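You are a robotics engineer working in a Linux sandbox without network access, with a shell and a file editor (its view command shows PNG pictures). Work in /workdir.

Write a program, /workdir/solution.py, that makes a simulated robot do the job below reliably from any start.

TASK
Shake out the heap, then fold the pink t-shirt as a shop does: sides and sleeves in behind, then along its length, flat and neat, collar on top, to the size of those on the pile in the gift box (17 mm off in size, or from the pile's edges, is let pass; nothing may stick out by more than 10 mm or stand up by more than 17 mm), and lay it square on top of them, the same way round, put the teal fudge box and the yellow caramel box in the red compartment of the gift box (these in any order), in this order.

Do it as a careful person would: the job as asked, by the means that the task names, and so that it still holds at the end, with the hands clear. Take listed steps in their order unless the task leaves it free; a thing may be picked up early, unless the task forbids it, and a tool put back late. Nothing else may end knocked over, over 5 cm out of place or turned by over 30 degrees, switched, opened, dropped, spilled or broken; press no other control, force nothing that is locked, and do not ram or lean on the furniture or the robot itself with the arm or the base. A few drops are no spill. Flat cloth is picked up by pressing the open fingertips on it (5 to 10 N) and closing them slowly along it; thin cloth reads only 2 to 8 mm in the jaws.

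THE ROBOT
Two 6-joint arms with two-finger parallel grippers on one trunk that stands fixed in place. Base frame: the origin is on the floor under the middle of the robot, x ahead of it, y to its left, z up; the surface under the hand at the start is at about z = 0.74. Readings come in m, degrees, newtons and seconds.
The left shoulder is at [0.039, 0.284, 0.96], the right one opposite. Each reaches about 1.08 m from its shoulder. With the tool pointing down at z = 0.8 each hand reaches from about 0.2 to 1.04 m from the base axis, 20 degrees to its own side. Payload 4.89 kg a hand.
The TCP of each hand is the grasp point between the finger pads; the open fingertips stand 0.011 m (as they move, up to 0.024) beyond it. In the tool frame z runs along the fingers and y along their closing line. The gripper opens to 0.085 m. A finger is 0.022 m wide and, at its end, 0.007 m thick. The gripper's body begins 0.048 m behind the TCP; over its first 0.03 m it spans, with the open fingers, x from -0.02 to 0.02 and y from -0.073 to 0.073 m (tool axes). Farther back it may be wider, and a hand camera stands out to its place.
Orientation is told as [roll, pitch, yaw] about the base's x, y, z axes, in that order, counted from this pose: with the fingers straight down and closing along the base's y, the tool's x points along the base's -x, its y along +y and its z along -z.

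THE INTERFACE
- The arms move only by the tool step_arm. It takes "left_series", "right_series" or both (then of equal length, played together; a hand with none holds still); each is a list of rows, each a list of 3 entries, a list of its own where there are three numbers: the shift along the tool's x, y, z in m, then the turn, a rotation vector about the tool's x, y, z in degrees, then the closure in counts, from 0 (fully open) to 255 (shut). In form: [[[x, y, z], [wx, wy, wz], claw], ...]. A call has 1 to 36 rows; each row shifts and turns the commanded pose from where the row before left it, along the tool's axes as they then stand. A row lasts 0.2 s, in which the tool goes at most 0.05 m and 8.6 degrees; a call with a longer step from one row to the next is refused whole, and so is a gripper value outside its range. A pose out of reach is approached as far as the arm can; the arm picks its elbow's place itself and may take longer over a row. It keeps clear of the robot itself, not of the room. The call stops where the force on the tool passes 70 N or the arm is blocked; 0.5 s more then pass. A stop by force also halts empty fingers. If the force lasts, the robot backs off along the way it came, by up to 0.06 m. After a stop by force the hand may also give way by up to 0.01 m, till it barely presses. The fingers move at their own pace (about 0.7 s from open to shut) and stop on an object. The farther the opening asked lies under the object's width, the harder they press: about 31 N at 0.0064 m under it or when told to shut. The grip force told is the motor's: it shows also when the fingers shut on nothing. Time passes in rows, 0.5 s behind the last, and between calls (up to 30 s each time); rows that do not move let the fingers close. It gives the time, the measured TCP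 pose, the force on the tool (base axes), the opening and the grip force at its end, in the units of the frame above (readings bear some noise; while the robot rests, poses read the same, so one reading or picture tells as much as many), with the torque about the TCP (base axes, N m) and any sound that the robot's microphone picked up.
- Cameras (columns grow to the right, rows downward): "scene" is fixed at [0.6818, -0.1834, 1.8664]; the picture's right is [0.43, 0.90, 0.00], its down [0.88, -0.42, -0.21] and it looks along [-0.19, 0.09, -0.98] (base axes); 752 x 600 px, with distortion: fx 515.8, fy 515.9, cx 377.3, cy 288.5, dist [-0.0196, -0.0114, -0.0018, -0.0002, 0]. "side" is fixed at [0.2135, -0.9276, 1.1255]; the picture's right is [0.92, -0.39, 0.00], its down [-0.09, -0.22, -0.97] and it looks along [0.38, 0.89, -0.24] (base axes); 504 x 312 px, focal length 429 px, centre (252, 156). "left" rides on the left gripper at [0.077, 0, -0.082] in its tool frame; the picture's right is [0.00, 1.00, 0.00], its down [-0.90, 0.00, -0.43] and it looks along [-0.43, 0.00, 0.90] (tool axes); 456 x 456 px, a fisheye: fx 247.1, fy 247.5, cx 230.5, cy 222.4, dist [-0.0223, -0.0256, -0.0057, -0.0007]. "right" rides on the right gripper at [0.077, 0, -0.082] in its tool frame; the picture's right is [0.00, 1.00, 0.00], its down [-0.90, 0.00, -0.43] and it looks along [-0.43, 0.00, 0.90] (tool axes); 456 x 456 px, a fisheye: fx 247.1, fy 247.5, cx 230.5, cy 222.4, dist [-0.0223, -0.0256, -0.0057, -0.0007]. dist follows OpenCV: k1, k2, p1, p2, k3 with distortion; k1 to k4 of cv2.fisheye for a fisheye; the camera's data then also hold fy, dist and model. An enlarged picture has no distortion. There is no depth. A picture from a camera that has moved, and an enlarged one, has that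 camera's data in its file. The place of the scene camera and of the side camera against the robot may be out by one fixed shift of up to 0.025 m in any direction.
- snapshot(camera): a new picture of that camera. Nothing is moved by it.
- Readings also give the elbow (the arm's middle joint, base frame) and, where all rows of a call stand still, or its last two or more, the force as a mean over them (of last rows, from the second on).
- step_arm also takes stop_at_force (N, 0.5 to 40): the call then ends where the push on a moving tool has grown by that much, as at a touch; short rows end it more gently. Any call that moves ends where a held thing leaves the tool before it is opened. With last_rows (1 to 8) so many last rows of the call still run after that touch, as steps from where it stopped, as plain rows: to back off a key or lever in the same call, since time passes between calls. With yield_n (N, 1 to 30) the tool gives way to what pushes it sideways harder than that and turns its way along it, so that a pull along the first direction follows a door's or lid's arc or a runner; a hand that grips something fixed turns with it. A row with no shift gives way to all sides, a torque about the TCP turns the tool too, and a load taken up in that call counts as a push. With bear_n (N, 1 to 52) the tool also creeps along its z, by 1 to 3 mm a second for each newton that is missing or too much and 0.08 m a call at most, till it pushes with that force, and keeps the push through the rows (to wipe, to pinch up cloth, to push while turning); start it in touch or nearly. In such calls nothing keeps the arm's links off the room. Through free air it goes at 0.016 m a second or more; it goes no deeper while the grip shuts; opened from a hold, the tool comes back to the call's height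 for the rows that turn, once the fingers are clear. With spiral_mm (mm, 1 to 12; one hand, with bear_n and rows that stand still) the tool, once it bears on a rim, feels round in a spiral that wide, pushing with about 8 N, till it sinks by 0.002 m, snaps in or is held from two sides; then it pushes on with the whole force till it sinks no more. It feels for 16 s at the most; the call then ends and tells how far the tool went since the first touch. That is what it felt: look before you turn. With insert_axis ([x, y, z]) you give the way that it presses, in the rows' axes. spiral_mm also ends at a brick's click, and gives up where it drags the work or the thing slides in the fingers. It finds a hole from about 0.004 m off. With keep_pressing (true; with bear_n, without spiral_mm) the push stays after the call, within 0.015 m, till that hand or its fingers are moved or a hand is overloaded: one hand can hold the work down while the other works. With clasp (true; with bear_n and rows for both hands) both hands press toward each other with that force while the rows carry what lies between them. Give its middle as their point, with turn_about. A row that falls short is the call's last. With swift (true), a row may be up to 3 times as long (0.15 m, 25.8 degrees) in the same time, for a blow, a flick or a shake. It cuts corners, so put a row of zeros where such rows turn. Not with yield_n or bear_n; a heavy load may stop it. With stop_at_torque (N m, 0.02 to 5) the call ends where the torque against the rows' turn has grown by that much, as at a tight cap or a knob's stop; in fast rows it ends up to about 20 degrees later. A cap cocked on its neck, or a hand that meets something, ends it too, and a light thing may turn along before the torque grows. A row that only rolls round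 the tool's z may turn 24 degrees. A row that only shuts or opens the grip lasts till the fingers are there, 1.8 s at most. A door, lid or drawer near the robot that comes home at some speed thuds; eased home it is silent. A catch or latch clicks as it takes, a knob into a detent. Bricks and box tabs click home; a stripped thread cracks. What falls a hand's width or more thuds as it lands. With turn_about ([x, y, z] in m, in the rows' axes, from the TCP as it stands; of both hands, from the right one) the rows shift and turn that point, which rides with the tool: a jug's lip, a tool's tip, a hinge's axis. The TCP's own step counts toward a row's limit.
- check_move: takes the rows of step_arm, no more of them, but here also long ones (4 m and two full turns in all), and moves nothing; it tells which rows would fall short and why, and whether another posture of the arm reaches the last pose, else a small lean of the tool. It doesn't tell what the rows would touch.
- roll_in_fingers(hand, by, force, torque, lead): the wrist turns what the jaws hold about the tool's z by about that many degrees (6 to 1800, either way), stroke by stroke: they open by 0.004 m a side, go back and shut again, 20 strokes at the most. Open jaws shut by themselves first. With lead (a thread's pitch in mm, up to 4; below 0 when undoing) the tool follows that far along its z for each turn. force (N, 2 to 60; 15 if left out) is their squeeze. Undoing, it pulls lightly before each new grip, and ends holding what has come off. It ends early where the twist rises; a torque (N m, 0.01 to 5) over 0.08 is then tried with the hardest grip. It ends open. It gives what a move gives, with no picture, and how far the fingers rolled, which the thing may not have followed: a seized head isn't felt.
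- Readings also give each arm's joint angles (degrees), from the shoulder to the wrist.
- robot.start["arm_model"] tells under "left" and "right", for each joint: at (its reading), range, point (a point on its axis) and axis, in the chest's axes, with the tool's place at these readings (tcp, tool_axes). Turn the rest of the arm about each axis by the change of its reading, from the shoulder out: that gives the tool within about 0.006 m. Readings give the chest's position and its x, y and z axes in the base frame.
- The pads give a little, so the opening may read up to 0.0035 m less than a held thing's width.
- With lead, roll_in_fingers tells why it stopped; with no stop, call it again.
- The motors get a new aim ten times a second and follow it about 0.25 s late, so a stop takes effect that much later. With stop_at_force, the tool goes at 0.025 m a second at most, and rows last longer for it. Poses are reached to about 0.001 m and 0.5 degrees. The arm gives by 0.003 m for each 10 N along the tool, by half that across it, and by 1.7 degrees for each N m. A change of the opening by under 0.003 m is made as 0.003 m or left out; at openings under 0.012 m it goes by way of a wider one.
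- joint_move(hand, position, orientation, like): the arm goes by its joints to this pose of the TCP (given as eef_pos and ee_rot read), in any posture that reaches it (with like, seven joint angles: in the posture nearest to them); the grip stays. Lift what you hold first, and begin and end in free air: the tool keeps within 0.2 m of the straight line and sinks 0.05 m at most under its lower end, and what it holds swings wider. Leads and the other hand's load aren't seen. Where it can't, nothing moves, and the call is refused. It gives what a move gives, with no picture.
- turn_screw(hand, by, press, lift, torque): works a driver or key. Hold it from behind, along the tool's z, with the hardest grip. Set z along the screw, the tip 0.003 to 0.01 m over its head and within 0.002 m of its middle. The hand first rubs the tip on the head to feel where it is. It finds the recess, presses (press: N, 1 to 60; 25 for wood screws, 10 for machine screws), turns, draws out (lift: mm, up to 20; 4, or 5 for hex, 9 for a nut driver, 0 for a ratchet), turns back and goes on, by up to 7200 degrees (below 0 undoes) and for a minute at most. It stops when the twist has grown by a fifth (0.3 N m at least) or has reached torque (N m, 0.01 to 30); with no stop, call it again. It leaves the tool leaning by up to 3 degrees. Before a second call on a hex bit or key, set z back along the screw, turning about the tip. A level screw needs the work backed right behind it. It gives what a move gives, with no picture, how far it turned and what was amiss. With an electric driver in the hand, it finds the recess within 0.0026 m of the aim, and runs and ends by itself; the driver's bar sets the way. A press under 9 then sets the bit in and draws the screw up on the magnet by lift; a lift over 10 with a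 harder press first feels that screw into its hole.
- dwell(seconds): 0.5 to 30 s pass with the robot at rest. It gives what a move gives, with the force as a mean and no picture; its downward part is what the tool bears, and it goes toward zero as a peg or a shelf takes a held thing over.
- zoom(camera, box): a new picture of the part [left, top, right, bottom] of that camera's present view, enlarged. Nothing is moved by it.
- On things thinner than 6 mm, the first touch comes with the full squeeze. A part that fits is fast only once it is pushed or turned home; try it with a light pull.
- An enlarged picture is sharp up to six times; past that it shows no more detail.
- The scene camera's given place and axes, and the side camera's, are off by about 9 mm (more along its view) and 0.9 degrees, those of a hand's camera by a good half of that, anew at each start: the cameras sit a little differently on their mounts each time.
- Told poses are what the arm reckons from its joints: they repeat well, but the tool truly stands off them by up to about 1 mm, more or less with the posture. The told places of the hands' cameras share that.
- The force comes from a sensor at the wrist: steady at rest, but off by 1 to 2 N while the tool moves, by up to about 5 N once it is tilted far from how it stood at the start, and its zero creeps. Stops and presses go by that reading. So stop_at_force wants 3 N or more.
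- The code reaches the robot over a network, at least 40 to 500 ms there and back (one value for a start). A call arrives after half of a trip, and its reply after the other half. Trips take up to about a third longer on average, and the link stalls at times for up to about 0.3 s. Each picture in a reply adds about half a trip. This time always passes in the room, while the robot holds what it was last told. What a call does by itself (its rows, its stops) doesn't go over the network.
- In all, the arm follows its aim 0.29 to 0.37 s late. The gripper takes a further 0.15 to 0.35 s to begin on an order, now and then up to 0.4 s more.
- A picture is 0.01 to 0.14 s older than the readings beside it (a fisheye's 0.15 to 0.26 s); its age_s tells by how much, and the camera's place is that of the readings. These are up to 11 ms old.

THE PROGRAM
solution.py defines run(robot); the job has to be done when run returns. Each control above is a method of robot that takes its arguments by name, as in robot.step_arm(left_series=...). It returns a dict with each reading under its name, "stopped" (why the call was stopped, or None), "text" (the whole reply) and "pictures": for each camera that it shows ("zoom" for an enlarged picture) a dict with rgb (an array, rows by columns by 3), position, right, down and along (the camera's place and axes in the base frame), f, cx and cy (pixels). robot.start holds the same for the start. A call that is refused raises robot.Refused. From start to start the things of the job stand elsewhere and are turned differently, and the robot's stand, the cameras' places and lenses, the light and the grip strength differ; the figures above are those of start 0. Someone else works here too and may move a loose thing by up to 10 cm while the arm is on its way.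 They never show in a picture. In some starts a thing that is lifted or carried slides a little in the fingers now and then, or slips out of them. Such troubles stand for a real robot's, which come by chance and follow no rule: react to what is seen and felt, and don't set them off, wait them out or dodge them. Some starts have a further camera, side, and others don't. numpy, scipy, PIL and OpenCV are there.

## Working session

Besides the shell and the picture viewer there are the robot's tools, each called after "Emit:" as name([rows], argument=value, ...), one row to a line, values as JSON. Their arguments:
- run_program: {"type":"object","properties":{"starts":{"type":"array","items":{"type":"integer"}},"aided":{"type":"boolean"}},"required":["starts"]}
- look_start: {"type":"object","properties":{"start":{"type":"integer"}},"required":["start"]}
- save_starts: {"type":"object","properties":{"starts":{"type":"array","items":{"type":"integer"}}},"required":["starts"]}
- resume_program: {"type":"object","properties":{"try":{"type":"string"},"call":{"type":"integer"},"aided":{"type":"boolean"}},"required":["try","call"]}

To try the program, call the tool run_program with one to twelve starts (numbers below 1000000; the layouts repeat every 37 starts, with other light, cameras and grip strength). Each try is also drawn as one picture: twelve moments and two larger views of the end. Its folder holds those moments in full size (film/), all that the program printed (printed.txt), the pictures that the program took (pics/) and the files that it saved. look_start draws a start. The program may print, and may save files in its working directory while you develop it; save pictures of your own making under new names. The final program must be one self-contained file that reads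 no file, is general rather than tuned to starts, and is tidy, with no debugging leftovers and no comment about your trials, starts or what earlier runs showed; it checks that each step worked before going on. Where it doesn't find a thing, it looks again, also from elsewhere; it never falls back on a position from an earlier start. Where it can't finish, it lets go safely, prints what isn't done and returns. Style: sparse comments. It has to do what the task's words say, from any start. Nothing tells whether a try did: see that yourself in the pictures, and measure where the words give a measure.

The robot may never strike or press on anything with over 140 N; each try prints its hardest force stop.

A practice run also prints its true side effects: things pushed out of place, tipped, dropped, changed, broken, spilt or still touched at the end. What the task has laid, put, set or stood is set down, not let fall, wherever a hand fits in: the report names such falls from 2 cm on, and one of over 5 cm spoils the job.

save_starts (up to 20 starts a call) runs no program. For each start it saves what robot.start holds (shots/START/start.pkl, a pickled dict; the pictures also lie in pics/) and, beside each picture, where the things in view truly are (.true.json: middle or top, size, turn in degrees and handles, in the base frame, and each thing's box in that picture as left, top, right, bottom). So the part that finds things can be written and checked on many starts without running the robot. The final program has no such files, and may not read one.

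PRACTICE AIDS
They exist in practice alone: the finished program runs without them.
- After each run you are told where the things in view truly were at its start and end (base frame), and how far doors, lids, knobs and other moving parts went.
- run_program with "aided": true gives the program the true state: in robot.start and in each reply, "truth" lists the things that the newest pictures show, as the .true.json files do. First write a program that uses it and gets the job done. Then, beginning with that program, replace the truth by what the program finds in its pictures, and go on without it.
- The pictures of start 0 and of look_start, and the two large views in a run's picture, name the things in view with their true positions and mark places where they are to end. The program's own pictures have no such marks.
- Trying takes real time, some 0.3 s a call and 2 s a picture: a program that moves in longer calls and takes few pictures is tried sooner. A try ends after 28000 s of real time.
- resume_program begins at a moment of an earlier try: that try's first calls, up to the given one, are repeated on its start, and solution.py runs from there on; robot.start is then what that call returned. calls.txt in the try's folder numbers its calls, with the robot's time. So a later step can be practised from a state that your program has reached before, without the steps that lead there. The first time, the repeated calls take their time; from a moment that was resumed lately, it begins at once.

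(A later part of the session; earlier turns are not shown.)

```bash
cd /workdir && cat src/50_shirt.py
```

```text
class Folder:
    """Shakes the shirt out, folds it face down on the bench, and lays it on the pile."""

    TRIES = 6
    CUFF_SCORE = -5.0

    def __init__(self, site):
        self.site, self.arms, self.eyes, self.bench = site, site.arms, site.eyes, site.bench
        self.middle = site.heap
        self.other_cuff = None
        self.fussy = True
        self.aside = {"left": Pose(site.at(0.2, 0.42, 0.3), self.bench.yaw, (0, 0), 0)}

    def work(self):
        steps = (self.take_up, self.shake_by_one_cuff, self.take_second_cuff, self.shake_by_both_cuffs, self.smooth,
                 self.fold_left, self.fold_right, self.fold_length, self.lay_on_pile, self.square_up)
        for tries_left in reversed(range(self.TRIES)):
            self.fussy = tries_left > self.TRIES - 3
            try:
                for step in steps:
                    self.repeat_if_missed(step)
                return
            except Setback as setback:
                self.put_down()
                if not tries_left:
                    raise
                print(f"Shaking the shirt out again: {setback}.")

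    @staticmethod
    def repeat_if_missed(step):
        for _ in range(2):
            try:
                return step()
            except Missed:
                pass
        return step()

    def holding(self, hands):
        return all(self.arms.opening(h) > 0.0008 for h in hands)

    def pinch(self, grips, opening=0.04, force=7.0, z=TABLE + 0.003, high=0.08):
        """Presses the open fingertips on the cloth and shuts them; a grip is a place, a yaw and a lean."""
        arms = self.arms

        def above(height):
            return {h: arms.tips_at(h, place, z + height, yaw, lean, opening).after(Pose(claw=claw_for(opening)))
                    for h, (place, yaw, lean) in grips.items()}

        arms.travel(above(high))
        arms.go(in_step([above(0.03), above(0.008), above(0.0)]))
        if any(norm(arms.tips(h)[:2] - grips[h][0]) > 0.012 for h in grips):
            self.let_go(grips)
            raise Missed("a hand didn't get to the cloth")
        arms.work_claws(grips, [SHUT], bear_n=force)
        if not self.holding(grips):
            self.let_go(grips)
            raise Missed("the fingers closed on nothing")

    def carry(self, stages, **options):
        done = self.arms.go(in_step(stages), **options)
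        if not self.holding(stages[0]):
            raise Setback("the shirt slipped")
        if not done and "stop_at_force" not in options:
            raise Setback("an arm was stopped")

    def let_go(self, hands, opening=0.04, wipe=None):
        """Opens the fingers and draws them off; with wipe, they first brush the pinched edge down that way."""
        arms, ways = self.arms, {}
        arms.work_claws(hands, [claw_for(opening)])
        for h in hands:
            p = arms.position(h) + (0 if wipe is None else np.append(wipe, 0.0))
            back = p - 0.03 * arms.axes(h)[:, 2]
            ways[h] = [Pose(p), Pose(back), Pose(back + 0.045 * UP)]
        arms.go(ways)

    def put_down(self):
        """Lets whatever the hands still hold down on the bench."""
        arms = self.arms
        hands = [h for h in HANDS if arms.claw[h] == SHUT]
        places = {h: arms.position(h) for h in hands}
        held = [h for h in hands if self.holding([h])]
        if held:
            self.middle = np.mean([places[h] for h in held], 0)[:2]
            if max(places[h][2] for h in held) > TABLE + 0.07 or not self.site.on_bench(self.middle):
                shift = self.bench.at(0.25) - np.mean(list(places.values()), 0)[:2]
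                high = max(TABLE + 0.4, *(p[2] for p in places.values()))
                arms.go({h: [Pose(np.append(p[:2], high)), Pose(np.append(p[:2] + shift, high), None, (0, 0)),
                             Pose(np.append(p[:2] + shift - 0.1 * self.bench.along, TABLE + 0.045))] for h, p in places.items()})
                self.middle = self.bench.at(0.25)
        if hands:
            self.let_go(hands)

    def see(self, z=TABLE + 0.005, height=0.5):
        """A picture of the shirt from straight above, and its outline."""
        for _ in range(3):
            view = self.eyes.look("right", self.middle - 0.045 * self.bench.along, height, self.bench.yaw, self.aside)
            outline = find_cloth(view, self.middle, 0.45, z=z)
            if outline is None:
                outline = self.eyes.search(lambda seen: find_cloth(seen, *Site.WHOLE_TABLE), "the shirt")
            expected, self.middle = self.middle, (outline.min(0) + outline.max(0)) / 2
            if norm(self.middle - expected) < 0.1:
                break
        return view, outline

    def take_up(self):
        """Takes a cuff in the right hand; failing that, the corner that stands out farthest."""
        site, arms, z = self.site, self.arms, TABLE + 0.002
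        views, site.heap_views = site.heap_views, []
        sightings = [(view, find_cloth(view, self.middle, 0.3, z=z)) for view in views]
        sightings = [s for s in sightings if s[1] is not None] or [self.see(z, 0.42)]
        score, cuff, side = max((find_cuff(*s, z) for s in sightings), key=lambda found: found[0])
        outline, other_cuff, self.other_cuff = sightings[-1][1], self.other_cuff, None
        for _ in range(3):
            if other_cuff is not None or score < self.CUFF_SCORE or not site.on_bench(cuff.origin):
                break
            view = self.eyes.look("right", cuff.at(-0.06), 0.34, cuff.yaw, {"left": arms.parked("left")})
            outline, expected = find_cloth(view, cuff.at(-0.08), 0.35, z=z), cuff
            if outline is None:
                raise Missed("the shirt has gone")
            score, cuff, side = find_cuff(view, outline, z)
            if score >= self.CUFF_SCORE and norm(expected.origin - cuff.origin) < 0.015:
                yaw = arms.yaw_for("right", cuff.origin, cuff.yaw)
                return self.pinch({"right": (cuff.at(-0.024, 0.023 * side), yaw, (0, 0))}, high=0.14)
        arms.travel({"left": arms.parked("left")})
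        clear = np.array([p for p in outline[::3] if site.on_bench(p)])
        if len(clear) < 10:
            place = site.pile.at(*np.clip(site.pile.of(outline.mean(0)), -0.06, 0.06))
            grip = (place, arms.yaw_for("right", place, site.pile.yaw, 180), (0, 0))
            return self.pinch({"right": grip}, z=PILE_TOP + 0.012, high=0.12)
        away = np.linalg.norm(clear - outline.mean(0), axis=1) if other_cuff is None else clear @ other_cuff
        self.pinch_tip("right", clear[np.argmax(away)], outline, 0)

    def pinch_tip(self, hand, tip, outline, turn):
        outward = tip - outline[np.linalg.norm(outline - tip, axis=1) < 0.06].mean(0)
        yaw = self.arms.yaw_for(hand, tip, bearing(outward) + turn)
        self.pinch({hand: (tip - 0.008 * unit(outward), yaw, (0, 0))}, high=0.14)

    def shake_by_one_cuff(self):
        """Shakes the shirt and lays it across the bench, which leaves the other sleeve on top at its far end."""
        at = self.site.at
        u = np.clip(0.62 - self.site.edge, 0.2, 0.33)
        top = at(u, 0.03, 0.62)
        way = [Pose(self.arms.position("right") + 0.2 * UP), Pose(top, self.bench.yaw - 90, (0, 0))]
        way += [Pose(top - 0.1 * UP), Pose(top)] * 3 + [Pose(), Pose()]
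        self.carry([{"right": pose} for pose in way], step=0.101, turn=14.0)
        self.middle = self.bench.at(u - 0.03)
        self.carry([{"right": Pose(at(*place))} for place in
                    ((u, 0.16, 0.6), (u - 0.01, 0.13, 0.48), (u - 0.06, -0.25, 0.08), (u - 0.06, -0.31, 0.05))])

    def take_second_cuff(self):
        arms, z = self.arms, TABLE + 0.01
        view = self.eyes.look("left", self.middle + 0.14 * self.bench.left - 0.04 * self.bench.along, 0.4, self.bench.yaw)
        outline = find_cloth(view, self.middle, 0.4, z=z)
        if outline is None:
            raise Setback("the shirt isn't where it was laid")
        held = arms.position("right")[:2]
        away = np.linalg.norm(outline - held, axis=1)
        score, cuff, _ = find_cuff(view, outline, z)
        if score >= self.CUFF_SCORE and norm(cuff.origin - held) > 0.38:
            top = np.sign(cuff.left @ (cuff.origin - held))
            self.pinch({"left": (cuff.at(-0.008, self.cuff_side * top), arms.yaw_for("left", cuff.origin, cuff.yaw + 180), (0, 0))})
        elif away.max() > 0.42:
            self.pinch_tip("left", outline[np.argmax(away)], outline, 180)
        else:
            self.other_cuff = self.bench.left
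            raise Setback("it didn't hang by a cuff")

    cuff_side, peel = 0.012, 0.27

    def spread(self, u, height, half):
        return {h: Pose(self.site.at(u, side * half, height), self.bench.yaw - 90, (0, 0)) for h, side in zip(HANDS, (1, -1))}

    def shake_by_both_cuffs(self):
        """Shakes the shirt, stretched between the hands, and lays it down with its hem away from the robot."""
        arms = self.arms
        end = max(0.06, 0.32 - self.site.edge)
        u = end + 0.18
        half = min(0.205, norm(arms.position("left") - arms.position("right")) / 2)
        self.carry([{h: Pose(arms.position(h) + 0.15 * UP) for h in HANDS}, self.spread(u, 0.47, half)], step=0.06)
        self.carry([self.spread(u, 0.47, 0.27)], stop_at_force=3)
        half = norm(arms.position("left") - arms.position("right")) / 2 - 0.006
        self.carry([self.spread(u, height, half) for height in (0.39, 0.49, 0.39, 0.49, 0.49)], step=0.11)
        self.carry([self.spread(end + du, height, half) for du, height in ((0.4, 0.42), (0.38, 0.36), (0.06, 0.06), (0.0, 0.03))])
        self.let_go(HANDS)
        self.middle = self.bench.at(end + 0.15)

    def smooth(self):
        """Peels the shirt back by its hem and draws it out again, which rolls the shoulders out from under it."""
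        view, outline = self.see()
        corners = hem_corners(outline, self.bench)
        hem = Frame(np.mean(corners, 0), bearing(corners[0] - corners[1]) - 90)
        half = norm(corners[0] - corners[1]) / 2 - 0.018
        lying = -hem.of(outline)[:, 0].min()
        if print_area(view, outline, TABLE) > 0.0015:
            self.other_cuff = self.bench.left
            raise Setback("it lies face up")
        if not 0.12 < half < 0.15 or lying < 0.27 or abs(wrap(hem.yaw - self.bench.yaw)) > 25:
            raise Setback("its hem doesn't lie open")
        self.pinch({h: (hem.at(-0.015, side * half), hem.yaw - 90, (0, 0)) for h, side in zip(HANDS, (1, -1))})

        def holding(frame, u, height):
            return {h: self.arms.tips_at(h, frame.at(u, side * (half + 0.001)), TABLE + height, frame.yaw - 90)
                    for h, side in zip(HANDS, (1, -1))}

        fold = self.bench.of(hem.at(-lying))[0]
        end = fold + 2 * SHIRT_LENGTH - lying
        way = ((fold + 0.11, 0.2), (fold, self.peel), (fold, self.peel), (fold + 0.3, 0.035), (end - 0.01, 0.03), (end, 0.008))
        self.middle = self.bench.at(end - 0.2)
        self.carry([holding(hem, -0.02, 0.04)] + [holding(self.bench, *place) for place in way])
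        self.let_go(HANDS, wipe=0.03 * self.bench.along)

    def see_body(self, width, z=TABLE + 0.005):
        """Checks that the shirt lies at full length and about that wide."""
        outline = self.see(z)[1]
        body = body_of(outline, self.bench)
        if body is None or abs(body.length - SHIRT_LENGTH) > 0.025 or abs(body.width - width) > 0.025:
            raise Setback("it doesn't lie flat")
        return body, outline

    def fold_left(self):
        self.eyes.true_height("right", self.middle, TABLE + 0.004, 0.3, self.bench.yaw, self.aside)
        body, outline = self.see_body(0.32)
        self.fold_side(body, outline, 1, self.site.pile.width / 2 + 0.002)

    def fold_right(self):
        body, outline = self.see_body(0.16 + self.site.pile.width / 2)
        self.fold_side(body, outline, -1, self.site.pile.width - body.width / 2 + 0.003)

    def fold_side(self, body, outline, side, line):
        """Lays a side and its sleeve over the back, about the line that runs that far from the middle."""
        out, opening = side * body.left, 0.03
        corner = farthest(outline, body.along + out) - 0.022 * body.along - 0.011 * out
        cuff = farthest(outline, out) - 0.02 * out
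        hem_hand, cuff_hand = HANDS[::side]
        arcs, t = {}, np.linspace(0, 1, 9)[:, None]
        for h, place, slack, steep, land in ((hem_hand, corner, 0.003, 1.0, 0.008),
                                             (cuff_hand, cuff, 0.0, 0.8, 0.01 if side > 0 else 0.02)):
            reach = (place - body.origin) @ out - line - slack
            radius = reach - opening / 2 * np.minimum(1, 3 * t)
            arcs[h] = np.c_[place + (radius * np.cos(np.pi * t) - reach) * out,
                            TABLE + steep * radius * np.sin(np.pi * t) + 0.004 + (land - 0.004) * t]
        grips = self.fold_grips(arcs, body.yaw)
        self.pinch({h: (arcs[h][0, :2], *grips[h]) for h in HANDS}, opening)
        self.carry([{h: self.arms.tips_at(h, arcs[h][k], arcs[h][k, 2], *grips[h]) for h in HANDS} for k in range(1, 9)], step=0.04)
        self.let_go(HANDS, 0.035, -0.025 * out)
        self.middle = self.middle - 0.07 * out

    def fold_grips(self, arcs, yaw):
        """For two hands' arcs, the least turned and leaned grips with which the arms reach and keep apart."""
        arms, choices = self.arms, {}
        for h, arc in arcs.items():
            choices[h] = []
            for turn in (0, 15, -15, 30, -30):
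                for way in (yaw + turn, yaw + turn + 180):
                    way = arms.yaw_for(h, arc[0], way)
                    for tilt in (0, 12, -12, 24, -24, 36, -36, 50, -50):
                        lean = tilt * heading(way)
                        places = [fingertips_at(p, p[2], way, lean) for p in (arc[0], arc[0] + 0.08 * UP, arc[4], arc[8] + 0.08 * UP)]
                        off = abs(way - arms.arm_bearing(h, arc[0]))
                        if off < 150 and all(arms.fits(h, p, lean) for p in places):
                            bodies = [arms.body(h, p, orientation(way, lean)) for p in places]
                            choices[h].append((turn ** 2 + tilt ** 2 + off, way, lean, bodies))
        pairs = sorted(((a, b) for a in choices["left"] for b in choices["right"]), key=lambda ab: ab[0][0] + ab[1][0])
        for pair in pairs:
            if all(apart(a, b) > 0.025 for a, b in zip(pair[0][3], pair[1][3])):
                return {h: choice[1:3] for h, choice in zip(HANDS, pair)}
        raise Setback("the arms can't both get at it")

    def pair(self, frame, u, z, half):
        """Both hands side by side, leaning apart, their fingertips either side of a frame's middle line."""
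        return {h: self.arms.tips_at(h, frame.at(u, side * half), z, frame.yaw - 90 * side, -15 * side * frame.left)
                for h, side in zip(HANDS, (1, -1))}

    def pinch_across(self, grip, half, opening, z):
        self.pinch({h: (grip.at(0, side * half), grip.yaw - 90 * side, -15 * side * grip.left)
                    for h, side in zip(HANDS, (1, -1))}, opening, 10.0, z)

    def fold_length(self):
        """Lays the collar's half over the hem's, first drawing the strip nearer where the reach asks for it."""
        outline = self.see_body(self.site.pile.width, TABLE + 0.008)[1]
        strip = squared(outline, self.bench)
        if self.fussy and sticking_out(outline, strip) > 0.014:
            raise Setback("something sticks out of the folded sides")
        half, inset = 0.072, 0.034
        grip = Frame(strip.at(inset - strip.length / 2), strip.yaw)
        self.pinch_across(grip, half, 0.04, TABLE + 0.006)
        radius = self.site.pile.length - inset + self.length_gain
        near = self.bench.of(grip.origin)[0]
        pull = np.clip(self.site.edge + near + 2 * radius - 0.8, 0, near + 0.1)
        way = [(-0.005, 0.02), (-pull, 0.02)] if pull > 0.02 else []
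        crease = radius + (way[-1][0] if way else 0)
        for t in np.linspace(0.1, 1, 10):
            way.append((crease - (radius - 0.025 * min(1, 2 * t)) * np.cos(np.pi * t),
                        0.008 + 0.02 * t + 0.75 * (radius - 0.025) * np.sin(np.pi * t)))
        self.middle = grip.at(crease + 0.11)
        self.carry([self.pair(grip, u, TABLE + height, half + 0.001) for u, height in way], step=0.04)
        self.let_go(HANDS, 0.035, 0.04 * strip.along)

    length_gain = 0.008

    def see_bundle(self, view, outline, frame, z):
        """Checks that the shirt lies print up, folded to the pile's size."""
        pile, bundle = self.site.pile, squared(outline, frame)
        allowed = 0.013 if self.fussy else 0.025
        if print_area(view, outline, z) < 0.0015 or sticking_out(outline, bundle) > allowed:
            raise Setback("it isn't folded neatly")
        if max(abs(bundle.length - pile.length), abs(bundle.width - pile.width)) > allowed + 0.002:
            raise Setback("it isn't folded to size")
        return bundle

    def lay_on_pile(self):
        self.site.measure_pile()
        z = TABLE + 0.015
        view, outline = self.see(z, 0.42)
        self.move_bundle(self.see_bundle(view, outline, self.bench, z), TABLE)

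    def move_bundle(self, bundle, z):
        """Lifts the folded shirt by its shoulders, lets its fold down on the pile's near end, and lays it forward."""
        pile, half, inset = self.site.pile, 0.065, 0.036
        grip = Frame(bundle.at(bundle.length / 2 - inset), bundle.yaw)
        self.pinch_across(grip, half, 0.06, z + 0.006)
        half += 0.001
        hanging = bundle.length - 0.05
        self.middle = bundle.origin
        self.carry([self.pair(grip, -0.03, z + 0.07, half), self.pair(grip, -0.15, z + 0.22, half),
                    self.pair(grip, -0.17, PILE_TOP + hanging + 0.04, half)])
        self.middle = pile.origin
        start, end = -bundle.length / 2 - 0.02, bundle.length / 2 - inset - 0.012
        way = [(start, hanging + 0.04)] + [(start, hanging + 0.02)] * 3
        self.carry([self.pair(pile, u, PILE_TOP + height, half) for u, height in way], step=0.035)
        way = ((start + 0.015, hanging), (start + 0.065, hanging - 0.025), (end - 0.025, 0.05), (end, 0.015))
        self.carry([self.pair(pile, u, PILE_TOP + height, half) for u, height in way], step=0.03)
        self.let_go(HANDS, 0.045, 0.05 * pile.along)

    def square_up(self):
        """Checks the shirt against the pile's edges, and lays it anew where it is off."""
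        z = PILE_TOP + 0.018
        for tries_left in (2, 1, 0):
            view = self.site.follow_box()
            pile, outline = self.site.pile, find_cloth(view, self.site.pile.origin, 0.3, z=z)
            if outline is None:
                raise Setback("it isn't on the pile")
            bundle = self.see_bundle(view, outline, pile, z)
            u, v = pile.of(outline).T
            off = np.array([u.max(), -u.min(), v.max(), -v.min()]) - np.repeat([pile.length, pile.width], 2) / 2
            if off.max() < 0.009 and off.min() > -0.014 and abs(bundle.yaw - pile.yaw) < 4:
                return
            if not tries_left:
                print(f"The shirt lies up to {1000 * np.abs(off).max():.0f} mm off the pile's edges.")
                return
            if norm(bundle.origin - pile.origin) > 0.04:
                raise Setback("it slid off the pile")
            self.move_bundle(bundle, PILE_TOP)
```

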